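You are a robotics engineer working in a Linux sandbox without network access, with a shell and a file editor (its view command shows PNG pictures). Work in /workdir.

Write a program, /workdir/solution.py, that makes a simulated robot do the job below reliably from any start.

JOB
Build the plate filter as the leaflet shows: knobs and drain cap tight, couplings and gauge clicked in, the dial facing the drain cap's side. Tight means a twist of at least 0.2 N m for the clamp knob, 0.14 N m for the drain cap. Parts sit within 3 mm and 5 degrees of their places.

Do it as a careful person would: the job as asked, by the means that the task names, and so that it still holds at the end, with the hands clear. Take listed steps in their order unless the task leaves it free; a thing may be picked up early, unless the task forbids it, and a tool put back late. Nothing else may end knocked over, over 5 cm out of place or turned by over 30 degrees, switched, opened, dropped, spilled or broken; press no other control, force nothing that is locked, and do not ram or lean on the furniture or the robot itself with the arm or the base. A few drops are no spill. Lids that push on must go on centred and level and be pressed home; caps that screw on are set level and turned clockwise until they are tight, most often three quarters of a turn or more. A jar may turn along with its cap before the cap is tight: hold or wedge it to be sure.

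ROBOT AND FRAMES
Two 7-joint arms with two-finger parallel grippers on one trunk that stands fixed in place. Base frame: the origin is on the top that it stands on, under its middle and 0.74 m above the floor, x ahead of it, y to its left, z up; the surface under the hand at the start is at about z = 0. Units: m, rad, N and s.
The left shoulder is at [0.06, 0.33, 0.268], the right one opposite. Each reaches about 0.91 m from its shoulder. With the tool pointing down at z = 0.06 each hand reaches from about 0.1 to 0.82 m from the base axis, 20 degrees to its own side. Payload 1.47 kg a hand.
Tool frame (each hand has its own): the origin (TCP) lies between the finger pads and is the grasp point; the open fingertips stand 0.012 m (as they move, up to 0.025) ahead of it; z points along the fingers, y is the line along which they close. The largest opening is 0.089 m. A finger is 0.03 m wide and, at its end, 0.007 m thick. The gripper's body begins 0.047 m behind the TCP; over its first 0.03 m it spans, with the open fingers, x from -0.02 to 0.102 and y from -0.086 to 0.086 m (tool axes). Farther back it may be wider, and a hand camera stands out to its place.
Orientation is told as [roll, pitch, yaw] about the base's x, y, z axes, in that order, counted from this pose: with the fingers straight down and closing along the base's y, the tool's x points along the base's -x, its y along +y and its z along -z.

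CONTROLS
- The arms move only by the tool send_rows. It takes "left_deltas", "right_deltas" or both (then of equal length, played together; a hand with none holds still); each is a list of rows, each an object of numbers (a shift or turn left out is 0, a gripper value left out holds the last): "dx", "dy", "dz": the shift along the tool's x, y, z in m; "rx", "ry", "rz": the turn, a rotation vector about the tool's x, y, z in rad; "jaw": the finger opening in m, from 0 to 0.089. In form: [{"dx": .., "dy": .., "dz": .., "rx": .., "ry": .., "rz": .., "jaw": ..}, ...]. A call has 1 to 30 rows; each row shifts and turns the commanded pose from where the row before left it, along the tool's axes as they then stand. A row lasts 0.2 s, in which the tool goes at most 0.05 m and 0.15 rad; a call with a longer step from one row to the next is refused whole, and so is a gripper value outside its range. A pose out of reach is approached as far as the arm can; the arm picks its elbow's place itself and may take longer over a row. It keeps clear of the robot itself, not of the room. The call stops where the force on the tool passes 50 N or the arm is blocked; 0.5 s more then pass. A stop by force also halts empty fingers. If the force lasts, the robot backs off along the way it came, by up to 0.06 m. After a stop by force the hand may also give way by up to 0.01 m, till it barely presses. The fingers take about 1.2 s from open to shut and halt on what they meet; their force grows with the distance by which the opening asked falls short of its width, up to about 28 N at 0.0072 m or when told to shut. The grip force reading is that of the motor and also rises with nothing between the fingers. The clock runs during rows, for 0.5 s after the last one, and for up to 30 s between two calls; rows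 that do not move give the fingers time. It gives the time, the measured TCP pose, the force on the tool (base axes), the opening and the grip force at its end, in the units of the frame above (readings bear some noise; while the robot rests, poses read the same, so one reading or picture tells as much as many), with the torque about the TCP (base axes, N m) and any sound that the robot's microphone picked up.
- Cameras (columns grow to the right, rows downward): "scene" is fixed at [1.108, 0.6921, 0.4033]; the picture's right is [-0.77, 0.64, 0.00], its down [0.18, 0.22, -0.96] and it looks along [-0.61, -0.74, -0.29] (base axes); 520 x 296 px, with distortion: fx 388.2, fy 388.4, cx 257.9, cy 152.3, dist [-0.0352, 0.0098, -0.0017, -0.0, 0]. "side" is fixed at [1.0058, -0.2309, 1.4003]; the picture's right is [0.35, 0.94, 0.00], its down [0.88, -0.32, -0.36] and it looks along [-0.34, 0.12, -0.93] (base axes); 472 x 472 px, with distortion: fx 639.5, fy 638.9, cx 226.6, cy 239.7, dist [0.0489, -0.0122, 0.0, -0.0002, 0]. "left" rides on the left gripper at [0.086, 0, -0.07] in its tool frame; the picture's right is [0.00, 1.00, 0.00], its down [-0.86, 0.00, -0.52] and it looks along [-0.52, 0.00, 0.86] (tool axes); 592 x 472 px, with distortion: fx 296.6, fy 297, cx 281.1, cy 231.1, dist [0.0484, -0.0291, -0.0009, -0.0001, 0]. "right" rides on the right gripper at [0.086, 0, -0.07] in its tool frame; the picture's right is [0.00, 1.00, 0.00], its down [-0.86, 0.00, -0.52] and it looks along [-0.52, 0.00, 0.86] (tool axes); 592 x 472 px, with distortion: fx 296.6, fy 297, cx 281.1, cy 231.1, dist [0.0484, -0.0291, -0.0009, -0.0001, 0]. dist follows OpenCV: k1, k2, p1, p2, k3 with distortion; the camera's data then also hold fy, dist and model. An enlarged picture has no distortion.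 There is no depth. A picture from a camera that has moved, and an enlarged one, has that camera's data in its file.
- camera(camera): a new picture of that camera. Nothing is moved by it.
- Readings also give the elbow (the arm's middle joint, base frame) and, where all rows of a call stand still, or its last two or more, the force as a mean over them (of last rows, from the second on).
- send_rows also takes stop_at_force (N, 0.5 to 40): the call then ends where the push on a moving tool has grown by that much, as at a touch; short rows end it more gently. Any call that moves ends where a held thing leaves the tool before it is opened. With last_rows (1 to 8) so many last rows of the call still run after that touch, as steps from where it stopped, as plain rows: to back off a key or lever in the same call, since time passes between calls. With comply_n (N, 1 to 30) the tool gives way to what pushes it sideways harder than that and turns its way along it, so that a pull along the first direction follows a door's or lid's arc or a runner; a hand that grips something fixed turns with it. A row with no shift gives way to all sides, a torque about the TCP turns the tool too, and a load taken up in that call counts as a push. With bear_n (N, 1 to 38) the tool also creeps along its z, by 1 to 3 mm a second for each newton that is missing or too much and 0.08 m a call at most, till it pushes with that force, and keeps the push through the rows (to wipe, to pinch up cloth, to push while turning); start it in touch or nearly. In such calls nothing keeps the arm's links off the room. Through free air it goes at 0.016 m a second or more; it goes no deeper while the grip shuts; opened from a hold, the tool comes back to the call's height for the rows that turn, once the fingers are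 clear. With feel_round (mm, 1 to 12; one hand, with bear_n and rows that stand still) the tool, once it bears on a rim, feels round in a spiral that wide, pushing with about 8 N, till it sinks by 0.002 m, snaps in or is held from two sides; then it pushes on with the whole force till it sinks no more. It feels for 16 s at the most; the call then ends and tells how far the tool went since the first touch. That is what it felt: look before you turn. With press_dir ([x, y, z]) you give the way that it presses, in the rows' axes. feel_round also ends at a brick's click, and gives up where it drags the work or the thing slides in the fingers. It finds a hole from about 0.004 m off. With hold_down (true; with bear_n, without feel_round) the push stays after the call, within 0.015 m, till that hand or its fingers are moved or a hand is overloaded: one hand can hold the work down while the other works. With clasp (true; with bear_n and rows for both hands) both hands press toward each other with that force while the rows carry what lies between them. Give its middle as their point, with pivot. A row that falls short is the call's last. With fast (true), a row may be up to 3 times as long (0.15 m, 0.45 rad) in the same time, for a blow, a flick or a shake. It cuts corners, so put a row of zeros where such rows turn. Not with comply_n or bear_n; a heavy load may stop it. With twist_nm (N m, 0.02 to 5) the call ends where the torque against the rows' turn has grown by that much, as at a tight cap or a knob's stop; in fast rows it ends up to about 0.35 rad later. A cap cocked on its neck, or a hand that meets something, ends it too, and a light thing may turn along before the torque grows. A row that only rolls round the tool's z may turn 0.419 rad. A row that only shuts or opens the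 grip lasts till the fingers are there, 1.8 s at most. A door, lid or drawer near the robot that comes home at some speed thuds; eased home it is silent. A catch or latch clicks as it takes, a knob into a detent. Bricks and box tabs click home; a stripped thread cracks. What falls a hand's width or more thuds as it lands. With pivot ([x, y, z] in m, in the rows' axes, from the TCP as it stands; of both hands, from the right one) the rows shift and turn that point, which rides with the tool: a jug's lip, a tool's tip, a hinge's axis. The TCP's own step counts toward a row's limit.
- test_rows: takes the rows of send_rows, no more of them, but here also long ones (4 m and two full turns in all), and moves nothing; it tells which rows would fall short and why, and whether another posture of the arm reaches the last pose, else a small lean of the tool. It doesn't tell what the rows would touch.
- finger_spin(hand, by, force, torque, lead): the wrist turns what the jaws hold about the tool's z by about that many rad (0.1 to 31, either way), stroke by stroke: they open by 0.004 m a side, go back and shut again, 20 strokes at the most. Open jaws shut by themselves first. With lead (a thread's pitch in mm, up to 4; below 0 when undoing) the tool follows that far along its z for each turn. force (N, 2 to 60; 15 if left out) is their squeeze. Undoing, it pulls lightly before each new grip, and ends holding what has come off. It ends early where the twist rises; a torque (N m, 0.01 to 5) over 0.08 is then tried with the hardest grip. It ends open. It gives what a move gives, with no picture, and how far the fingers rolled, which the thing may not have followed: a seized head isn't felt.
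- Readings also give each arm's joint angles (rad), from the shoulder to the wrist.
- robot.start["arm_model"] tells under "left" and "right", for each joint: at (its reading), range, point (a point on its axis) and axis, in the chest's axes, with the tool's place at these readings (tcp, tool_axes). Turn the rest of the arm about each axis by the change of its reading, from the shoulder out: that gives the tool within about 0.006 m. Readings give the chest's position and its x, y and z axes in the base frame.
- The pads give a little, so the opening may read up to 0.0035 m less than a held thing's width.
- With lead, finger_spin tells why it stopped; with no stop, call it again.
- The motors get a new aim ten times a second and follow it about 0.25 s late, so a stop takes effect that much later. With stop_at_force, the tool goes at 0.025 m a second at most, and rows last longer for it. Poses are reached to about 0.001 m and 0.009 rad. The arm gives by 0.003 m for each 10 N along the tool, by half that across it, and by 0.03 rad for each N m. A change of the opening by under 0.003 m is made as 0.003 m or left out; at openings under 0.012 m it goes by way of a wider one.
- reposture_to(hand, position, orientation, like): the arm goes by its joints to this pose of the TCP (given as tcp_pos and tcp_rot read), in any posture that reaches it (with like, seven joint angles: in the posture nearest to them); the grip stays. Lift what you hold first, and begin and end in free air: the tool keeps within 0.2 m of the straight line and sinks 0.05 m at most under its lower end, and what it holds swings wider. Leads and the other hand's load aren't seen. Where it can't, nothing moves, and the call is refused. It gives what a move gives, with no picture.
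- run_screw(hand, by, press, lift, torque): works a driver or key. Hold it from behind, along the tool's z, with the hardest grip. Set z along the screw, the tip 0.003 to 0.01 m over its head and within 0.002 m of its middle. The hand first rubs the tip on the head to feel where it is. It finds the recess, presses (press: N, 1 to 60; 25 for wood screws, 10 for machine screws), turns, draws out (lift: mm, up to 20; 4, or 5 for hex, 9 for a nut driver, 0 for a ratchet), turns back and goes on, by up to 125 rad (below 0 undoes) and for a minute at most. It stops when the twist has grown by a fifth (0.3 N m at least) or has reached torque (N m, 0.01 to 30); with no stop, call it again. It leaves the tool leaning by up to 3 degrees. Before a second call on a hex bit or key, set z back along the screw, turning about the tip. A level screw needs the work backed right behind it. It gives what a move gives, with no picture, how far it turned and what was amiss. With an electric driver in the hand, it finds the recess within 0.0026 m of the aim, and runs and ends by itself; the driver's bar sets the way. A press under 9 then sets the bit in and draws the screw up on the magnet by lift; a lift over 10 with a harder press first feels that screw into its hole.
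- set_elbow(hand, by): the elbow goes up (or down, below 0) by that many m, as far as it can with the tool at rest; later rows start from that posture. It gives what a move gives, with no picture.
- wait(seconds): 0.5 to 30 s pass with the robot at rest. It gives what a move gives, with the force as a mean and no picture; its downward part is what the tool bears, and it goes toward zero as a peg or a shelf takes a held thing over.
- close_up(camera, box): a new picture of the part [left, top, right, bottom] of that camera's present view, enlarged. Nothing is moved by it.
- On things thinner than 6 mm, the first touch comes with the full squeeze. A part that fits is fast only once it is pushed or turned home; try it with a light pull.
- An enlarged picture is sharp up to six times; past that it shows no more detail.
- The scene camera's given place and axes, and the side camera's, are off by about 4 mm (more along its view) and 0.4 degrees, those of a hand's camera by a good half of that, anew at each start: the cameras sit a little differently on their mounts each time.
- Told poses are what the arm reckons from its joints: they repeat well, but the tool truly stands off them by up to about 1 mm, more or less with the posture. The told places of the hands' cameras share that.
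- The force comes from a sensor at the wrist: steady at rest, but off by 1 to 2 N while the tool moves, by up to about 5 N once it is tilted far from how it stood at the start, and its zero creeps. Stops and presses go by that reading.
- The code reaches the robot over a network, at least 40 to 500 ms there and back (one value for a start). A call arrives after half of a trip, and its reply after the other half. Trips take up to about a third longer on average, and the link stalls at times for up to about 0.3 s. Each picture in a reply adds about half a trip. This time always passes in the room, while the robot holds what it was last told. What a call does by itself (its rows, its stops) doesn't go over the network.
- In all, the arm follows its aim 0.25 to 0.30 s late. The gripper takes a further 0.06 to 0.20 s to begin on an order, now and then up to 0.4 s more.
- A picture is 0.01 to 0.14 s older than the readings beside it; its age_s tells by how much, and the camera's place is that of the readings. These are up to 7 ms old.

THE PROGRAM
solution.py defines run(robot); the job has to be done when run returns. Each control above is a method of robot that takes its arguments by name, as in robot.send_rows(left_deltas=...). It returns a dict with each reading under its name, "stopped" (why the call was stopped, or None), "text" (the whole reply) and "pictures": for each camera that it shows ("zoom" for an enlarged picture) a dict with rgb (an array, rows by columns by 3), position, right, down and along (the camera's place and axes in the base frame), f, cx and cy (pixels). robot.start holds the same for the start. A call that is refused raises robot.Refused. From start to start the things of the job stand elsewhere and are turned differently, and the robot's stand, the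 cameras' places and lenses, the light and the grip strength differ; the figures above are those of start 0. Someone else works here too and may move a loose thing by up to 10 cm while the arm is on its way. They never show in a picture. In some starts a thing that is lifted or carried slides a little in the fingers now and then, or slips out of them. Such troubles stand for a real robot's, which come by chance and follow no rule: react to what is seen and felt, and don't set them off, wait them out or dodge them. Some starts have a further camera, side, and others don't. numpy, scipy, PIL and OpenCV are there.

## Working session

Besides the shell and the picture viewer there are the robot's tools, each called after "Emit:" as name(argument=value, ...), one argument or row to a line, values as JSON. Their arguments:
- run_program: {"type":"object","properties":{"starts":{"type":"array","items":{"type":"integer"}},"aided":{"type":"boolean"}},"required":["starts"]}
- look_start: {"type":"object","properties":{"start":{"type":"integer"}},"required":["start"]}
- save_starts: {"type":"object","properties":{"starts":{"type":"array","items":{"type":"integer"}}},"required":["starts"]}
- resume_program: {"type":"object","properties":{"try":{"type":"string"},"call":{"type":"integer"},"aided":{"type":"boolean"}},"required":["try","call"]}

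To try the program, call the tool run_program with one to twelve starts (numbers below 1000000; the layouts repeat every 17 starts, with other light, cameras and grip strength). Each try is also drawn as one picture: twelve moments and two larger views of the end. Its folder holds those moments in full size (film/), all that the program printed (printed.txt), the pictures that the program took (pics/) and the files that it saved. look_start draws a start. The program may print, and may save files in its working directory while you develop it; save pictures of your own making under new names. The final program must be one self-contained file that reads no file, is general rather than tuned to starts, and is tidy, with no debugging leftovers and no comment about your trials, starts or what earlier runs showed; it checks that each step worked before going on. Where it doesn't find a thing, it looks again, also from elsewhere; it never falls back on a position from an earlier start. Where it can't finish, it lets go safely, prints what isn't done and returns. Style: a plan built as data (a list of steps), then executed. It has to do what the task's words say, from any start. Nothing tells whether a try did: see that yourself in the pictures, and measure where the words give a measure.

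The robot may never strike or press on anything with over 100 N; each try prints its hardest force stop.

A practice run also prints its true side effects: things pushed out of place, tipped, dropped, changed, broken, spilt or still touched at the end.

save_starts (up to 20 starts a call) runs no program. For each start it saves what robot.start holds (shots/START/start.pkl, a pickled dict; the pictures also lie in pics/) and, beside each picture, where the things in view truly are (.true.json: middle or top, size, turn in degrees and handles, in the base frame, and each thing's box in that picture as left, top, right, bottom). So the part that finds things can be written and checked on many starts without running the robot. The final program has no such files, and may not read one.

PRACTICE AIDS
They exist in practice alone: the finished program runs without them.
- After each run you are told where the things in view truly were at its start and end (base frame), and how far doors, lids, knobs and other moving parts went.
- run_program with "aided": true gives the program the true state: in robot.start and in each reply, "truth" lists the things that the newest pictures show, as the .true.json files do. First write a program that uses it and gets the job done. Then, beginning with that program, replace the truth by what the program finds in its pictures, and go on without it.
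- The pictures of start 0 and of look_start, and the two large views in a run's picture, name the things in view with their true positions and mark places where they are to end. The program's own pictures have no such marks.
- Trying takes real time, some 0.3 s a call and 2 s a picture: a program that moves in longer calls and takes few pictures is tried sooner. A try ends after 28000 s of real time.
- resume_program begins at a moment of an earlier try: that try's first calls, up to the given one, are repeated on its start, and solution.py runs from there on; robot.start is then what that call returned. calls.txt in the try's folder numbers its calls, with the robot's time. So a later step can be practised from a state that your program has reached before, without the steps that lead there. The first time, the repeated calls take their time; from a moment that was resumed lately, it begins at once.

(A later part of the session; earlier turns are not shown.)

```bash
cd /workdir; cat src/c_*.py src/d_*.py
```

```text
# ---------------------------------------------------------------- fitting shapes to pictures

def fingertip(opening):
    """How far the fingertips stand ahead of the TCP at this opening."""
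    return float(np.sqrt(0.0547 ** 2 - (opening / 2 - 0.0095) ** 2)) - 0.0294


def finger_boxes(opening):
    """The fingers and their links as (middle, half size) in the tool frame."""
    tip, w = fingertip(opening), opening / 2
    spans = [((-0.015, w, tip - 0.04), (0.015, w + 0.007, tip)),
             ((-0.009, w, tip - 0.04), (0.009, w + 0.013, tip - 0.007)),
             ((-0.014, w, -0.05), (0.014, w + 0.02, tip - 0.035)),
             ((-0.007, w, -0.08), (0.007, w + 0.046, tip - 0.05))]
    return [((np.add(lo, hi) / 2) * (1, side, 1), np.subtract(hi, lo) / 2) for lo, hi in spans for side in (-1, 1)]


class View:
    """An undistorted picture of a hand camera, with the hand's pose and opening when it was taken."""

    def __init__(self, picture, mount_error, tool, opening, gains=1.0):
        self.rgb = np.asarray(picture["rgb"])
        self.f, self.centre = picture["f"], np.array([picture["cx"], picture["cy"]])
        axes = np.column_stack([picture["right"], picture["down"], picture["along"]])
        self.told = frame(Rotation.from_matrix(axes).as_matrix(), picture["position"])
        self.camera = self.told @ mount_error
        self.tool, self.opening = tool, opening
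        self.tones = cv2.GaussianBlur(np.sqrt(self.rgb.astype(np.float32) + 4), (0, 0), 0.9)
        self.in_the_way, self.gains, self.labels, self.maps = [], gains, None, None

    @property
    def eye(self):
        return self.camera[:3, 3]

    def project(self, points):
        q = apply(inverse(self.camera), points)
        depth = np.maximum(q[..., 2], 1e-3)
        return self.f * q[..., :2] / depth[..., None] + self.centre, depth

    def on_level(self, pixels, height):
        """Where the rays of these pixels meet a level plane."""
        q = (np.asarray(pixels, float) - self.centre) / self.f
        rays = np.concatenate([q, np.ones_like(q[..., :1])], axis=-1) @ self.camera[:3, :3].T
        return self.eye + rays * ((height - self.eye[2]) / np.minimum(rays[..., 2:], -1e-3))

    def shows(self, points):
        """Which points lie in the picture, hidden neither by a finger nor by a known thing."""
        pixels, _ = self.project(points)
        seen = np.all((pixels > 3) & (pixels < np.array(self.rgb.shape[1::-1]) - 4), axis=1)
        to_tool = inverse(self.tool)
        eye = apply(to_tool, self.eye)
        rays = apply(to_tool, points) - eye + 1e-9
        for middle, half in finger_boxes(self.opening + 2 * MM):
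            half = half + (MM, 0, MM)
            a, b = (middle - half - eye) / rays, (middle + half - eye) / rays
            near, far = np.minimum(a, b).max(axis=1), np.maximum(a, b).min(axis=1)
            seen &= ~((near < far) & (near < 1))
        for shape, pose in self.in_the_way:
            q, e = apply(inverse(pose), points), apply(inverse(pose), self.eye)
            way = unit(e - q)
            nearest = np.maximum(np.sum((shape.middle - q) * way, axis=1), 0)
            close = seen & (np.linalg.norm(q + way * nearest[:, None] - shape.middle, axis=1) < shape.reach)
            steps = np.maximum(nearest[close, None] + np.arange(-shape.reach, shape.reach, 4 * MM), 2.5 * MM)
            seen[close] = np.all(shape.distance(q[close, None] + way[close, None] * steps[..., None]) > 0.3 * MM, axis=1)
        return seen

    def sample(self, image, pixels):
        pixels = pixels.astype(np.float32)
        return cv2.remap(image, pixels[..., 0], pixels[..., 1], cv2.INTER_LINEAR, borderMode=cv2.BORDER_REPLICATE)


class EdgeMatch:
    """A shape's visible edge points in one view, each with the picture's edges found across it."""

    PEAKS = 5

    def __init__(self, shape, pose, view, reach):
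        self.view = view
        eye = apply(inverse(pose), view.eye)
        points, tangents = shape.edges_from(eye)
        keep = view.shows(apply(pose, points))
        keep[keep] = ~shape.hides(points[keep], eye)
        self.points = points[keep]
        self.count = len(self.points)
        if not self.count:
            return
        pixels, depth = view.project(apply(pose, self.points))
        along = unit(view.project(apply(pose, self.points + 1e-4 * tangents[keep]))[0] - pixels)
        self.normals = along[:, ::-1] * (1, -1)
        self.pixel_size = depth / view.f
        half = int(np.clip(reach / np.median(self.pixel_size), 5, 70))
        across = pixels[:, None] + np.arange(-half, half + 1)[None, :, None] * self.normals[:, None]
        profile = sum(view.sample(view.tones, across + k * along[:, None]) for k in (-2, -1, 0, 1, 2)) / 5
        slope = np.linalg.norm(profile[:, 2:] - profile[:, :-2], axis=2) / 2
        a, b, c = slope[:, :-2], slope[:, 1:-1], slope[:, 2:]
        peaks = np.where((b >= a) & (b > c), b, 0)
        best = np.argsort(-peaks, axis=1)[:, :self.PEAKS]
        a, b, c, peaks = (np.take_along_axis(m, best, 1) for m in (a, b, c, peaks))
        offsets = best + 2 - half + np.clip((a - c) / np.minimum(2 * (a - 2 * b + c), -1e-6), -0.5, 0.5)
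        self.found = np.sum(pixels * self.normals, axis=1)[:, None] + offsets
        self.strength = peaks ** 2 / (peaks ** 2 + 0.25 ** 2) * (0.6 + 0.4 * peaks / (peaks.max(1, keepdims=True) + 1e-6))

    def pull(self, pose, scale):
        """Per point: how far off the picture's edge is (m), how sure that is, and the way it is measured."""
        world = apply(pose, self.points)
        pixels, _ = self.view.project(world)
        gaps = (self.found - np.sum(pixels * self.normals, axis=1)[:, None]) * self.pixel_size[:, None]
        scale = np.maximum(scale, 0.8 * self.pixel_size)[:, None]
        votes = self.strength * np.exp(-0.5 * (gaps / scale) ** 2)
        total = votes.sum(axis=1)
        slant = -np.sum(self.normals * (pixels - self.view.centre), axis=1) / self.view.f
        way = np.column_stack([self.normals, slant]) @ self.view.camera[:3, :3].T
        return np.sum(votes * gaps, axis=1) / (total + 1e-9), total / (total + 0.2), votes.max(axis=1), world, way


COARSE = (3 * MM, 1.6 * MM, 0.8 * MM, 0.4 * MM, 0.25 * MM)
FINE = COARSE[1:]


def fit(shape, pose, views, slack, scales=COARSE, axes=np.eye(3), calibrate=False):
    """Move a shape's pose till its edges lie on those of the pictures. Gives the pose and a score, 0 to 1.

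    slack holds how far the first guess may be off: three shifts and three turns along the axes given.
    With calibrate, the views' common camera mounting is corrected as well.
    """
    slack = np.concatenate([slack, [4 * MM] * 3, [0.008] * 3] if calibrate else [slack])
    basis = np.kron(np.eye(len(slack) // 3), axes)
    prior, gone, score = basis @ np.diag(slack ** -2.0) @ basis.T, np.zeros(len(slack)), 0.0
    for scale in np.maximum(scales, shape.rough):
        matches = [m for m in (EdgeMatch(shape, pose, v, 3 * scale) for v in views) if m.count]
        if sum(m.count for m in matches) < 15:
            return pose, 0.0
        for _ in range(5):
            middle = apply(pose, shape.middle)
            normal, push, support = prior, -prior @ gone, []
            for m in matches:
                gap, weight, vote, world, way = m.pull(pose, scale)
                J = [way, np.cross(world - middle, way)]
                if calibrate:
                    camera = m.view.camera[:3, :3]
                    J += [-way @ camera, -np.cross(world - m.view.eye, way) @ camera]
                J = np.hstack(J)
                weight = weight / (2.5 * scale) ** 2
                normal = normal + J.T @ (J * weight[:, None])
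                push = push + J.T @ (gap * weight)
                support.append(vote)
            step = np.linalg.solve(normal, push)
            gone += step
            R = turn(step[3:6])
            pose = frame(R, middle + step[:3] - R @ middle) @ pose
            if calibrate:
                for view in views:
                    view.camera = view.camera @ frame(turn(step[9:]), step[6:9])
            score = float(np.concatenate(support).mean())
    return pose, score


# ---------------------------------------------------------------- searching pictures

MAT_COLOUR = np.array([113.0, 145.0, 125.0])
PALETTE = (     # name, log(red / green), log(blue / green), green; with the mat brought to its own colour
    ("green", -0.25, -0.15, 145), ("green", -0.38, -0.2, 100), ("green", -0.32, -0.18, 55), ("green", -0.2, -0.12, 185),
    ("orange", 0.46, -0.68, 138), ("orange", 0.62, -1.0, 90), ("brown", 0.25, -0.35, 131),
    ("yellow", 0.12, -0.8, 190), ("yellow", 0.17, -1.2, 110), ("yellow", 0.1, -0.9, 70),
    ("red", 0.75, -0.05, 80), ("red", 1.2, 0.0, 40), ("blue", -0.4, 0.45, 110), ("blue", -0.7, 0.8, 55),
    ("white", 0, -0.04, 225), ("steel", 0, 0, 135), ("grey", 0, 0.02, 82), ("black", -0.03, 0, 40),
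)
COLOUR_NAMES = np.array([entry[0] for entry in PALETTE])


def colour_features(rgb):
    log = np.log(np.asarray(rgb, np.float32) + 2)
    return np.stack([log[..., 0] - log[..., 1], log[..., 2] - log[..., 1], 0.3 * log[..., 1]], axis=-1)


def balanced(view):
    """The picture with its camera's colour cast taken out, and its own exposure if the mat shows in it."""
    rgb = cv2.GaussianBlur(view.rgb.astype(np.float32), (0, 0), 1.0) * view.gains
    sample = rgb[::4, ::4].reshape(-1, 3)
    mat = np.linalg.norm((colour_features(sample) - colour_features(MAT_COLOUR))[:, :2], axis=1) < 0.07
    return rgb * (MAT_COLOUR[1] / np.percentile(sample[mat, 1], 60) if mat.mean() > 0.04 else 1)


def shade_mask(view):
    """Small spots that are much darker than a dark ground, as round a black thing on the bench top."""
    grey = cv2.GaussianBlur(view.rgb.mean(axis=2).astype(np.float32), (0, 0), 1.5)
    size = int(0.012 * view.f / view.eye[2]) | 1
    ground = cv2.morphologyEx(grey, cv2.MORPH_CLOSE, np.ones((size, size)))
    spots = ((grey < 0.72 * ground) & (colour_mask(view, DARK) > 0)).astype(np.uint8)
    return cv2.morphologyEx(spots, cv2.MORPH_CLOSE, np.ones((size, size)))


def colour_mask(view, names):
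    if names == ("shade",):
        return shade_mask(view)
    if view.labels is None:
        centres = np.array([(r, b, 0.3 * np.log(g + 2)) for _, r, b, g in PALETTE], np.float32)
        view.labels = np.argmax(colour_features(balanced(view)) @ centres.T - 0.5 * np.sum(centres ** 2, axis=1), axis=-1)
    return np.isin(COLOUR_NAMES, names)[view.labels].astype(np.uint8)


def mat_gains(views, base):
    """Channel gains that bring the mat, as one camera sees it, to its own colour."""
    grid = np.array(list(itertools.product(range(MAT[0] + 9, MAT[1], 12), range(MAT[2] + 9, MAT[3], 12), [0])))
    points = apply(base, grid * MM)
    colours = np.vstack([v.sample(v.rgb, v.project(points)[0][None])[0][v.shows(points)] for v in views]).astype(float)
    green = colours[:, 1] > 0.54 * (colours[:, 0] + colours[:, 2])
    return (MAT_COLOUR / np.median(colours[green] if green.sum() > 50 else colours, axis=0)).astype(np.float32)


def patches(view, names, areas, height):
    """Where the patches of these colours lie, if their area (mm^2) suits."""
    mask = cv2.morphologyEx(colour_mask(view, names), cv2.MORPH_CLOSE, np.ones((3, 3)))
    _, _, stats, centres = cv2.connectedComponentsWithStats(mask)
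    places = view.on_level(centres[1:], height)
    rays = places - view.eye
    depth = rays @ view.camera[:3, 2]
    area = stats[1:, cv2.CC_STAT_AREA] * (depth / view.f / MM) ** 2 * depth / np.abs(rays[:, 2])
    return places[(area > areas[0]) & (area < areas[1]) & view.shows(places)]


def edge_maps(view):
    """For eight directions: how clearly an edge runs across that direction near each pixel."""
    if view.maps is None:
        gx, gy = (cv2.Sobel(view.tones, cv2.CV_32F, *d, scale=1 / 8) for d in ((1, 0), (0, 1)))
        energy = [np.sum((gx * np.cos(a) + gy * np.sin(a)) ** 2, axis=2, dtype=np.float32) for a in np.arange(8) * np.pi / 8]
        spread = max(0.8, 0.8 * MM * view.f / (view.eye[2] - 0.02))
        maps = [np.maximum(energy[k] - 3 * energy[k - 4], 0) for k in range(8)]
        view.maps = np.array([cv2.GaussianBlur(m / (m + 0.25 ** 2), (0, 0), spread) for m in maps])
    return view.maps


def sweep(shape, pose, views, shifts):
    """Score a shape at many shifts of a pose. Gives the best score and its pose."""
    total, count = np.zeros(len(shifts)), 0
    middle = apply(pose, shape.middle)
    for view in views:
        eye = apply(inverse(pose), view.eye)
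        points, tangents = (a[::2] for a in shape.edges_from(eye))
        keep = ~shape.hides(points, eye)
        pixels = view.project(apply(pose, points[keep]))[0]
        along = view.project(apply(pose, points[keep] + 1e-4 * tangents[keep]))[0] - pixels
        direction = np.round(np.arctan2(-along[:, 0], along[:, 1]) / (np.pi / 8)).astype(int) % 8
        moves = view.project(middle + shifts)[0] - view.project(middle)[0]
        maps = edge_maps(view)
        u, v = (np.clip(np.rint(pixels[:, k] + moves[:, k, None]).astype(np.int32), 0, maps.shape[2 - k] - 1) for k in (0, 1))
        total += maps[direction, v, u].sum(axis=1)
        count += len(pixels)
    best = np.argmax(total)
    return total[best] / max(count, 1), shifted(pose, shifts[best])


def shift_grid(reach, heights, step=2 * MM):
    run = np.arange(-reach, reach + step / 2, step)
    return np.array(list(itertools.product(run, run, heights)))


def rests(kind):
    """The ways that a kind of part can lie on a level top, as rotations."""
    upright, lying, over = np.eye(3), turn(Y * np.pi / 2), turn(Y * np.pi)
    leaning = turn(Y * np.radians(76))
    ways = {"plate": [(upright, 24, np.pi)], "head": [(upright, 24, np.pi)], "pad": [(upright, 1, 0)],
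            "knob": [(upright, 4, np.pi / 3), (leaning @ turn(Z * np.pi / 6), 18, 2 * np.pi), (over, 4, np.pi / 3)],
            "cap": [(upright, 1, 0), (lying, 9, np.pi)],
            "coupling": [(lying, 24, 2 * np.pi)], "gauge": [(lying, 30, 2 * np.pi)]}[kind.family]
    return [turn(Z * yaw) @ R for R, count, whole in ways for yaw in spread(count, whole)]


def resting(kind, R, place, level):
    """The pose of a part that is turned by R and rests on a level, its coloured stretch over place."""
    _, foot, top = kind.painted
    pose = frame(R, place - R @ Z * (foot + top) / 2 * MM)
    return shifted(pose, Z * (level - apply(pose, kind.shape.skin)[:, 2].min()))


def colour_share(kind, pose, views, colours=None, stretch=None):
    """How much of a stretch of the part's axis has the colours in the pictures."""
    radius, foot, top = stretch or kind.painted
    ring = circle(radius)[::2]
    points = apply(pose, np.array([(x, y, h) for x, y in ring for h in (foot, top)]) * MM)
    shares = []
    for view in views:
        if view.shows(points).mean() > 0.6:
            area = np.zeros(view.rgb.shape[:2], np.uint8)
            cv2.fillConvexPoly(area, cv2.convexHull(np.rint(view.project(points)[0]).astype(np.int32)), 1)
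            shares.append(colour_mask(view, colours or kind.colours)[area > 0].mean())
    return float(np.mean(shares)) if shares else 0.0


def right_way_round(kind, pose, views):
    """The gauge's outline is the same from the front and the back: tell them by the face that shows."""
    if kind.family != "gauge":
        return pose
    dial, votes = pose @ SIDEWAYS, 0.0
    for view in views:
        facing = unit(view.eye - dial[:3, 3]) @ dial[:3, 2]
        face = shifted(dial, dial[:3, 2] * np.sign(facing) * 9 * MM)
        if abs(facing) > 0.4 and view.shows(face[None, :3, 3]).all():
            votes += facing * (colour_share(kind, face, [view], LIGHT, (13, -0.5, 0.5)) - 0.5)
    return spun(pose, np.pi) if votes < 0 else pose


LOOSE = np.array([5 * MM] * 3 + [0.15, 0.15, 0.2])


def measure(kind, guess, views, scales=COARSE, slack=LOOSE):
    """A Part fitted to the pictures from a guess at its pose, scored by its edges and its colour."""
    pose, score = fit(kind.shape, guess, views, slack, scales)
    colour_hidden = kind.family == "gauge" and abs(pose[2, 2]) > 0.8
    share = 1.0 if colour_hidden else colour_share(kind, pose, views) / 0.6
    return Part(kind, right_way_round(kind, pose, views), score * min(1.0, share))


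def levelled(pose):
    """A pose that is upright but for the error of measuring, made quite upright."""
    return frame(swing(pose[:3, 2], Z) @ pose[:3, :3], pose[:3, 3]) if angle_between(pose[:3, 2], Z) < 0.035 else pose


def recognise(kind, place, views, level, reach):
    """The best fit of a kind of part about a place, as a Part."""
    views = [v for v in views if v.shows(place + 0.012 * np.array([X, Y, -X, -Y])).sum() >= 3]
    views = sorted(views, key=lambda v: np.linalg.norm(v.project(place)[0] - np.array(v.rgb.shape[1::-1]) / 2))[:3]
    if not views:
        return Part(kind, frame(p=place))
    shifts = shift_grid(reach, np.array([-8, -2, 3, 8]) * MM if len(views) > 1 else [0])
    guesses = sorted((sweep(kind.shape, resting(kind, R, place, level), views, shifts) for R in rests(kind)), key=lambda g: -g[0])
    return max((measure(kind, guess, views, COARSE[1:4]) for _, guess in guesses[:4]), key=lambda part: part.score)


def overlap(a, b):
    """Whether two parts would take up the same room."""
    return any(p.kind.shape.distance(apply(inverse(p.pose), q.middle)) < 5 * MM for p, q in ((a, b), (b, a)))


def find_parts(views, kinds, base, leaflet, known=(), least=0.42):
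    """Search the pictures for loose parts of these kinds, best first, leaving out what is known."""
    level, found = base[2, 3], []
    for kind in kinds:
        places = [p for names in kind.cues for v in views for p in patches(v, names, kind.blob, level + 0.012)]
        tried = []
        for place in places:
            x, y, _ = apply(inverse(base), place) / MM
            off_bench = not (MAT[0] - 150 < x < MAT[1] + 55 and MAT[2] - 70 < y < MAT[3] + 80)
            behind = leaflet is not None and np.all(np.abs(apply(inverse(leaflet), place)[:2] + (0.2, 0)) < (0.2, 0.215))
            on_port = kind.family == "coupling" and np.hypot(x - PORT_X, abs(y) - PORT_SPAN) < 16
            if off_bench or behind or on_port or any(flat_distance(place, p) < 0.008 for p in tried):
                continue
            if any(p.score > 0.6 and p.kind.shape.distance(apply(inverse(p.pose), place)) < 2 * MM
                   for p in (*known, *found) if kind.family != "head" or p.kind.family != "plate" or p in known):
                continue
            tried.append(place)
            on_base = BASE.distance(np.array([x, y, 10]) * MM) < 0
            part = recognise(kind, place, views, level + on_base * BASE_TOP * MM, 0.02 if kind.family in ("head", "knob") else 0.012)
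            if part.score > least and BASE.distance(apply(inverse(base), part.middle)) > 2 * MM:
                found.append(part)
    chosen = []
    for part in sorted(found, key=lambda p: -p.score):
        if not any(overlap(part, other) for other in (*known, *chosen)):
            chosen.append(part)
    return chosen


def find_base(views):
    """The base's pose and its score, from a red and a blue patch that lie as far apart as its ports."""
    best = (None, 0.0)
    height = (MAT_THICKNESS + PORT_TOP - 5) * MM
    for view in views:
        for red, blue in itertools.product(*(patches(view, (name,), (80, 1100), height) for name in ("red", "blue"))):
            if abs(np.linalg.norm(blue - red) - 2 * PORT_SPAN * MM) < 0.012:
                R = axes_from(Z, blue - red)
                guess = frame(R, (red + blue) / 2 - R @ (PORT_X, 0, PORT_TOP - 5) * MM)
                trial = fit(BASE, guess, [view], np.array([5 * MM, 5 * MM, 2 * MM, 0.003, 0.003, 0.05]), COARSE[:3])
                best = max(best, trial, key=lambda t: t[1])
    return best


def find_leaflet(views, base):
    """The place of the leaflet's lower edge: light within the board's border, dark outside it. None if unseen."""
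    along, up = np.linspace(-200, 200, 17), np.array([15, 40, 70, 100])
    within = [(0, y, 7) for y in along] + [(0, side * 204, h) for side in (-1, 1) for h in up]
    within = apply(LEAFLET_LEAN, np.array(within) * MM)
    around = np.array([(7, y, 0) for y in along] + [(x, side * 217, 0) for side in (-1, 1) for x in (0, -8, -16, -24)]) * MM
    points, signs = np.vstack([within, around]), np.repeat([1.0, -1.0], len(within))
    shifts = np.array(list(itertools.product(np.arange(-330, -125, 4), np.arange(-200, 201, 8), [-MAT_THICKNESS]))) * MM
    light = [cv2.morphologyEx(colour_mask(v, LIGHT), cv2.MORPH_CLOSE, np.ones((7, 7))) for v in views]
    best = (None, 0.45)
    for yaw in np.radians(np.arange(-24, 25, 1.5)):
        world = apply(base, (points @ turn(Z * yaw).T)[None] + shifts[:, None])
        votes, looks = np.zeros(world.shape[:2]), np.zeros(world.shape[:2])
        for view, mask in zip(views, light):
            u, v = np.rint(view.project(world)[0]).astype(int).transpose(2, 0, 1)
            seen = (u >= 0) & (u < mask.shape[1]) & (v >= 0) & (v < mask.shape[0])
            votes[seen] += mask[v[seen], u[seen]] - 0.5
            looks += seen
        score = np.mean(2 * signs * votes / np.maximum(looks, 1), axis=1)
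        if score.max() > best[1]:
            best = (base @ frame(turn(Z * yaw), shifts[np.argmax(score)]), score.max())
    return best[0]
```

```bash
cd /workdir; cat src/e_*.py src/f_*.py
```

```text
# ---------------------------------------------------------------- an arm with its hand and camera

DOWN = np.diag([-1.0, 1.0, -1.0])
OPEN = 0.089
CAMERA = np.array([0.086, 0.0, -0.07])
SIGHT = unit(np.array([-0.34, 0.0, 0.94]))      # a line of sight that passes between and above the fingers
WRIST, WRIST_OFFSET = np.array([0.0, 0.0, -0.247]), 0.076
ROLL_LIMIT = 2.75
ROW_NAMES = ("dx", "dy", "dz", "rx", "ry", "rz")


class Trouble(Exception):
    """Something did not go as planned."""


class Hopeless(Trouble):
    """Trying again would not help."""


class Astray(Trouble):
    """Something near the hand is not where it was thought to be."""


class Slipped(Astray):
    """A part has left the fingers."""


def tool_axes(yaw, lean=(0, 0, 0)):
    """The tool pointing down with its camera toward a heading, then leant by a rotation vector."""
    return turn(lean) @ turn(Z * (yaw + np.pi)) @ DOWN


def yaw_and_lean(R):
    upright = swing(R[:, 2], -Z)
    x = upright @ R[:, 0]
    return np.arctan2(x[1], x[0]), -rotvec_of(upright)


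def looking_at(point, R, distance):
    """The tool's pose that has a point in the clear part of its camera's view."""
    return frame(R, point - R @ (CAMERA + SIGHT * distance))


def apart(a, b):
    """The distance and the angle between two poses."""
    step = inverse(a) @ b
    return np.linalg.norm(step[:3, 3]), np.linalg.norm(rotvec_of(step[:3, :3]))


def row_between(a, b):
    step = inverse(a) @ b
    return dict(zip(ROW_NAMES, map(float, (*step[:3, 3], *rotvec_of(step[:3, :3])))))


class Arm:
    def __init__(self, robot, side):
        self.robot, self.side = robot, side
        self.sign = 1 if side == "left" else -1
        model = robot.start["arm_model"][side]
        self.shoulder = np.array(robot.start["chest position"]) + model["point"][0]
        self.swing_sign, self.roll_sign = np.sign([model["axis"][0][2], np.dot(model["axis"][6], model["tool_axes"][2])])
        self.mount_error, self.gains, self.lens = np.eye(4), 1.0, robot.start["pictures"][side]
        self.parking = frame(tool_axes(-self.sign * 0.6), (0.33, self.sign * 0.47, 0.37))
        self.load = None        # the Part in the fingers, with its pose in the tool's frame
        self.jaw, self.shunned = OPEN, []
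        self.read(robot.start)
        self.aim = self.pose

    def read(self, reply):
        def reading(name):
            return np.array(reply[f"{self.side}_{name}"], float)
        self.pose = frame(Rotation.from_euler("xyz", reading("tcp_rot")).as_matrix() @ DOWN, reading("tcp_pos"))
        self.force, self.twist, self.opening = reading("ft_force"), reading("ft_torque")[2], float(reading("width"))
        self.joints, self.elbow, self.reply = reading("joint angles"), reading("elbow"), reply
        self.roll = self.roll_sign * self.joints[6]
        x, y, _ = self.forearm(self.pose)[1] @ self.pose[:3, :3]
        self.roll_bias = self.roll + np.arctan2(y, x)

    def call(self, control, **arguments):
        try:
            self.read(getattr(self.robot, control)(**arguments))
        except self.robot.Refused as refusal:
            raise Trouble(f"the {self.side} arm can't do that: {refusal}") from refusal
        self.aim = self.pose

    def send(self, rows, **options):
        """Play rows. Gives False if the call ended early."""
        self.call("send_rows", **{f"{self.side}_deltas": rows}, **options)
        self.jaw = rows[-1].get("jaw", self.jaw)
        if self.load and ("left the tool" in (self.reply["stopped"] or "") or self.opening < self.jaw + MM):
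            raise Slipped(f"the {self.load.kind.name} slipped out of the fingers")
        return not self.reply["stopped"]

    def forearm(self, pose):
        """Roughly where the forearm ends at a pose of the tool, and the way it points."""
        wrist, along = apply(pose, WRIST), pose[:3, 2]
        way = wrist - self.shoulder
        for _ in range(2):
            end = wrist - WRIST_OFFSET * unit(way - along * (way @ along))
            span = end - self.shoulder
            bend = np.sqrt(max(0.33 ** 2 - span @ span / 4, 0.002))
            way = unit(0.55 * span - bend * unit(np.cross(span, np.cross(Z + 0.2 * self.sign * Y, span))))
        return end, way

    def roll_at(self, pose, way=None):
        """The angle of the last joint at a pose; close to the present one, its reading is the guide."""
        x, y, _ = (self.forearm(pose)[1] if way is None else way) @ pose[:3, :3]
        close = np.linalg.norm(pose[:3, 3] - self.pose[:3, 3]) < 0.17 and pose[:3, 2] @ self.pose[:3, 2] > 0.85
        return wrapped(close * self.roll_bias - np.arctan2(y, x))

    def strain(self, pose):
        """How awkward a pose is for this arm: about 1 near a limit, infinite beyond it."""
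        lean = np.arccos(np.clip(-pose[2, 2], -1, 1))
        if lean > 1.36:
            return np.inf
        end, way = self.forearm(pose)
        stretch, roll, straight = np.linalg.norm(end - self.shoulder), abs(self.roll_at(pose, way)), way @ pose[:3, 2]
        if not 0.2 < stretch < 0.638 or roll > 2.9 or straight > 0.97:
            return np.inf
        excess = np.maximum([(stretch - 0.56) / 0.07, (roll - 2.1) / 0.6, (straight - 0.8) / 0.13], 0)
        failures = sum(np.all(np.less(apart(pose, other), (0.03, 0.2))) for other in self.shunned)
        return float(excess @ excess + 0.3 * lean ** 2 + 0.2 * stretch + failures)

    def between(self, a, b, shift, angle):
        """Poses from a to b in steps of at most this size; the hand turns the way round that its wrist allows."""
        (yaw_a, lean_a), (yaw_b, lean_b) = yaw_and_lean(a[:3, :3]), yaw_and_lean(b[:3, :3])
        spin, way = yaw_b - yaw_a, b[:3, 3] - a[:3, 3]
        near = np.linalg.norm(way[:2]) < 0.1 and apart(a, b)[1] < 0.3
        wanted = 0.0 if near else self.roll_at(a) - self.roll_at(b)
        spin += 2 * np.pi * np.round((wanted - spin) / (2 * np.pi))
        turned = np.hypot(spin, 1.4 * np.linalg.norm(lean_b - lean_a))
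        count = int(np.ceil(max(np.linalg.norm(way) / shift, turned / angle, 1e-3)))
        return [frame(tool_axes(yaw_a + t * spin, lean_a + t * (lean_b - lean_a)), a[:3, 3] + t * way)
                for t in np.arange(1, count + 1) / count]

    def path(self, stops, shift, angle, pause=0):
        """The poses of a way through these stops, resting at each corner for so many rows."""
        poses = [self.aim]
        for stop in stops:
            if max(apart(poses[-1], stop)) > 1e-5:
                poses += [poses[-1]] * pause * (len(poses) > 1) + self.between(poses[-1], stop, shift, angle)
        return poses

    def can_follow(self, stops):
        """Whether the robot says that it reaches all along these stops."""
        paths = (self.path(stops, 1.0, angle) for angle in (0.4, 0.6, 0.9, 1.4, 2.5))
        poses = next(path for path in paths if len(path) <= 31)
        rows = [row_between(a, b) for a, b in itertools.pairwise(poses)]
        try:
            return not rows or "fall short" not in self.robot.test_rows(**{f"{self.side}_deltas": rows})["text"]
        except self.robot.Refused:
            return False

    def move(self, *stops, jaw=None, shift=0.045, angle=0.135, pause=0, roaming=False, **options):
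        """Go through these poses, if roaming in short legs that mind the elbow. Gives False if a force ended the move early."""
        poses = self.path(stops, shift, angle, pause)
        while len(poses) > 1:
            leg = poses[:31]
            if roaming:
                leg = list(itertools.takewhile(lambda pose: angle_between(pose[:3, 2], poses[0][:3, 2]) < 0.5, leg))
            rows = [row_between(a, b) | ({} if jaw is None else {"jaw": float(jaw)}) for a, b in itertools.pairwise(leg)]
            if not self.send(rows, **options):
                return False
            if roaming:
                self.raise_elbow()
            distance, angle_off = apart(leg[-1], self.pose)
            if distance < 1.5 * MM and angle_off < 0.02:
                self.aim = leg[-1]
            poses = poses[len(rows):]
        return True

    def is_at(self, pose):
        return np.all(np.less(apart(self.pose, pose), (5 * MM, 0.05)))

    def parked(self):
        return apart(self.pose, self.parking)[0] < 0.03

    def settle(self, pose):
        """Trim away what the arm misses a pose by."""
        for _ in range(3):
            distance, angle = apart(pose, self.pose)
            if distance < 0.45 * MM and angle < 0.006:
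                break
            self.aim = self.pose
            self.move(pose)

    def reposture(self, pose):
        """Go by the joints, into the posture with the elbow on top: rows let it drift to one side."""
        angles = Rotation.from_matrix(pose[:3, :3] @ DOWN).as_euler("xyz")
        swing_angle = self.swing_sign * np.arctan2(*(apply(pose, WRIST) - self.shoulder)[1::-1])
        like = [float(q) for q in (swing_angle, 0, 0, 1.9, 0, 1.3, self.roll_sign * self.roll_at(pose))]
        try:
            self.call("reposture_to", hand=self.side, position=pose[:3, 3].tolist(), orientation=angles.tolist(), like=like)
        except Trouble:
            self.shunned.append(pose)
            raise

    def raise_elbow(self):
        """Bring the elbow back on top if it has sunk to one side, where the arm could meet the room."""
        aside = unit(np.cross(Z, apply(self.pose, WRIST) - self.shoulder))
        if abs((self.elbow - self.shoulder) @ aside) > 0.11:
            self.call("set_elbow", hand=self.side, by=0.3)

    def shift(self, by):
        """Shift the pose that the arm is told to hold, wherever a load has pushed it."""
        self.send([row_between(self.pose, shifted(self.pose, by))])

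    def set_jaw(self, opening):
        aim = self.aim
        self.send([{"jaw": float(np.clip(opening, 0, OPEN))}])
        self.aim = aim

    def carried(self, tool):
        """The load, if any, as a shape with its pose when the tool is at this pose."""
        return [(self.load.kind.shape, tool @ self.load.pose)] if self.load else []

    def height_over(self, pose):
        return self.pose[2, 3] - pose[2, 3]

    def picture(self, box):
        zoom = self.robot.close_up(camera=self.side, box=[int(v) for v in box])["pictures"]["zoom"]
        return View(zoom, self.mount_error, self.pose, self.opening, self.gains)

    def look(self, point, radius):
        """An enlarged picture of a ball round a point."""
        lens, size = self.lens, np.array(self.lens["rgb"].shape[1::-1])
        x, y, z = apply(inverse(self.pose), point) - CAMERA
        depth = max(0.856 * z - 0.517 * x, 0.02)
        middle = lens["f"] * np.array([y, -0.856 * x - 0.517 * z]) / depth + (lens["cx"], lens["cy"])
        half = np.clip(lens["f"] * radius / depth, size[1] / 12, size[1] / 2) * size / size[1]
        middle = np.clip(middle, half, size - half)
        return self.picture([*(middle - half), *(middle + half)])

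    def panorama(self):
        """Two enlarged pictures that together show all that lies above the fingers."""
        height, width = self.lens["rgb"].shape[:2]
        return [self.picture([left, 0, left + 0.575 * width, 0.575 * height]) for left in (0, 0.425 * width)]


# ---------------------------------------------------------------- keeping the hand clear

BODY = [(np.add(lo, hi) / 2 * MM, np.subtract(hi, lo) / 2 * MM) for lo, hi in (
    ((-30, -53, -90), (30, 53, -45)), ((-43, -53, -165), (43, 53, -88)), ((-65, -21, -124), (-30, 21, -79)),
    ((68, -18, -108), (111, 18, -60)), ((52, -18, -125), (75, 18, -92)), ((30, -18, -165), (100, 18, -105)))]
CORNERS = np.array(list(itertools.product((-1, 1), repeat=3)))
TIP_EDGES = np.array(list(itertools.product(np.linspace(-1, 1, 9), (-1, 1), (0.5, 1))))


class Clutter:
    """Everything that a hand might meet, as shapes with their poses."""

    def __init__(self, things):
        self.things = [(shape, inverse(pose), apply(pose, shape.middle)) for shape, pose in things]
        self.cloud = np.vstack([apply(pose, shape.skin) for shape, pose in things])

    def distance(self, points, within=0.03):
        """How far each point is from the nearest thing, up to a limit."""
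        d = np.full(len(points), within)
        for shape, to_shape, middle in self.things:
            close = np.linalg.norm(points - middle, axis=1) < shape.reach + within
            if close.any():
                d[close] = np.minimum(d[close], shape.distance(apply(to_shape, points[close])))
        return d

    def gaps(self, arm, tool, opening, load=None):
        """The least gap that the hand and wrist leave at a pose, and the gap to the things' edges alone."""
        boxes = finger_boxes(opening) + BODY
        if load is not None:
            skin = apply(load.pose, load.kind.shape.skin)
            boxes.append(((skin.max(0) + skin.min(0)) / 2, (skin.max(0) - skin.min(0)) / 2))
        cloud = apply(inverse(tool), self.cloud)
        cloud = cloud[np.all(np.abs(cloud - (0.02, 0, -0.04)) < (0.115, 0.115, 0.15), axis=1)]
        to_edges = 0.03
        for middle, half in boxes if len(cloud) else ():
            out = np.abs(cloud - middle) - half
            to_edges = min(to_edges, (np.linalg.norm(np.maximum(out, 0), axis=1) + np.minimum(out.max(axis=1), 0)).min())
        probes = np.vstack([m + h * CORNERS for m, h in boxes] + [m + h * TIP_EDGES for m, h in boxes[:2]])
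        end, way = arm.forearm(tool)
        balls = np.array([apply(tool, (0, 0, -0.19)), apply(tool, WRIST), end, end - 0.09 * way, end - 0.18 * way])
        to_wrist = (self.distance(balls, 0.12) - (0.055, 0.065, 0.08, 0.075, 0.07)).min()
        return min(to_edges, to_wrist, self.distance(apply(tool, probes)).min()), to_edges

    def in_sight(self, point, eye):
        ray = point + unit(eye - point) * np.arange(0.02, np.linalg.norm(eye - point), 0.005)[:, None]
        return self.distance(ray).min() > 0.004


# ---------------------------------------------------------------- ways to hold a part

@dataclass(eq=False)
class Grip:
    tool: np.ndarray      # the tool's pose in the part's frame
    width: float
    cost: float


def grip(width, height, depth=0.0, lean=0.0, slide=0.0, camera=0.0, cost=0.0):
    """A grip (mm, degrees) with the fingertips reaching by depth past a height on the axis, the hand leant toward x."""
    R = tool_axes(np.radians(camera), Y * np.radians(lean))
    tips = Z * height + R[:, 2] * depth + R[:, 0] * slide
    return Grip(frame(R, tips * MM - R[:, 2] * fingertip(width * MM)), width * MM, cost)


def side_grips(width, height, leans, depths, slides, camera=180, cost=0.0):
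    """Grips on a lying part; the earlier entries of each list are the better ones."""
    return [grip(width, height, depth, lean, slide, camera, cost + 0.15 * i + 0.35 * j + 0.15 * k)
            for i, lean in enumerate(leans) for j, depth in enumerate(depths) for k, slide in enumerate(slides)]


GRIPS = {       # with which a part can be put in its place
    "plate": [grip(56, h, camera=90, cost=c) for h, c in ((1.0, 0), (2.2, 0.6), (4, 2))],
    "head": [grip(56, h, camera=90, cost=c) for h, c in ((2, 0), (4, 0.4), (7, 1.2), (9.5, 2.5))],
    "pad": [grip(46, h, cost=c) for h, c in ((1.4, 0), (2.6, 1.5), (3.8, 3))],
    "knob": [grip(27.5, 16), grip(27.5, 21, cost=1)],
    "cap": [grip(25.7, h, lean=lean, camera=camera, cost=0.1 * (h - 4) + 0.01 * lean)
            for lean, camera, h in ((0, 0, 4), (0, 0, 8), (15, 0, 6), (15, 180, 6), (25, 0, 8.5), (25, 180, 8.5))],
    "coupling": side_grips(20, 22, (60, 68, 52, 75), (2.5, 1.2), (0, -3, -6))
    + side_grips(20, 22, (45, 38), (2.5, 1.2), (6, 9), camera=0, cost=0.8),
    "gauge": side_grips(40, 54, (50, 60, 42, 70), (3, 1), (8, 4), camera=0)
    + side_grips(40, 54, (62, 69, 75), (3, 1), (-7, -3)),
}
SPARE_GRIPS = {     # with which it can only be laid down elsewhere, or another way up
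    "knob": [g for camera in (0, 180) for g in side_grips(28.5, 24.5, (45, 60, 90, 120, 135), (8, 5), (0,), camera, 1)]
    + [grip(28.5, 28, lean=180, cost=1)],
    "cap": [g for camera in (0, 180) for g in side_grips(25.7, 9, (45, 60, 90, 135), (3,), (0,), camera, 1)],
    "coupling": [g for camera in (0, 180) for g in side_grips(20, 21, (90, 105, 120), (5, 2.5), (0, 6, -6), camera)],
    "gauge": [g for camera in (0, 180) for g in side_grips(40, 54, (90, 105, 120), (5, 1.5), (0, 7, -7), camera)],
}
SPINS = {"plate": spread(2), "head": spread(2), "pad": spread(24), "knob": spread(6), "cap": spread(24),
         "coupling": spread(18), "gauge": spread(2)}
ROUND = ("pad", "cap", "coupling")
LEAST_GAP, WIDE, NARROW = 0.6 * MM, 15 * MM, 7 * MM


@dataclass(eq=False)
class Hold:
    """A grip of an arm on a part at some pose, the part spun about its axis as its symmetry allows."""
    arm: Arm
    grip: Grip
    spin: float
    tool: np.ndarray
    opening: float
    cost: float


def best_hold(clutter, arm, grip, pose, spins, slacks, bias=None):
    """The easiest clear way for an arm to have this grip on a part at a pose, or None."""
    tools = [spun(pose, spin) @ grip.tool for spin in spins]
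    costs = [arm.strain(tool) + (bias(spin) if bias else 0) for spin, tool in zip(spins, tools)]
    best = None
    for k in np.argsort(costs):
        if costs[k] >= (best.cost - 0.05 if best else np.inf):
            break
        for tight, slack in enumerate(slacks):
            cost = costs[k] + 0.5 * tight
            for height, ample in ((0, 5 * MM), (0.015, 14 * MM), (0.04, 14 * MM)):
                gap, room = clutter.gaps(arm, raised(tools[k], height), grip.width + slack)
                cost += max(1 - room / ample, 0) ** 2
                if gap < LEAST_GAP or best and cost >= best.cost:
                    break
            else:
                best = Hold(arm, grip, spins[k], tools[k], grip.width + slack, cost)
    return best


def tilt_of(pose):
    return angle_between(pose[:3, 2], Z)


def squared_up(kind, pose):
    """A round part's pose, spun so that its x points as far up as it can."""
    if kind.family not in ROUND:
        return pose
    up = Z @ pose[:3, :3] + 0.02 * X @ pose[:3, :3]
    return spun(pose, np.arctan2(up[1], up[0]))


def spins_of(kind, pose):
    return spread(12) if kind.family == "knob" and tilt_of(pose) > 0.8 else SPINS[kind.family]
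```

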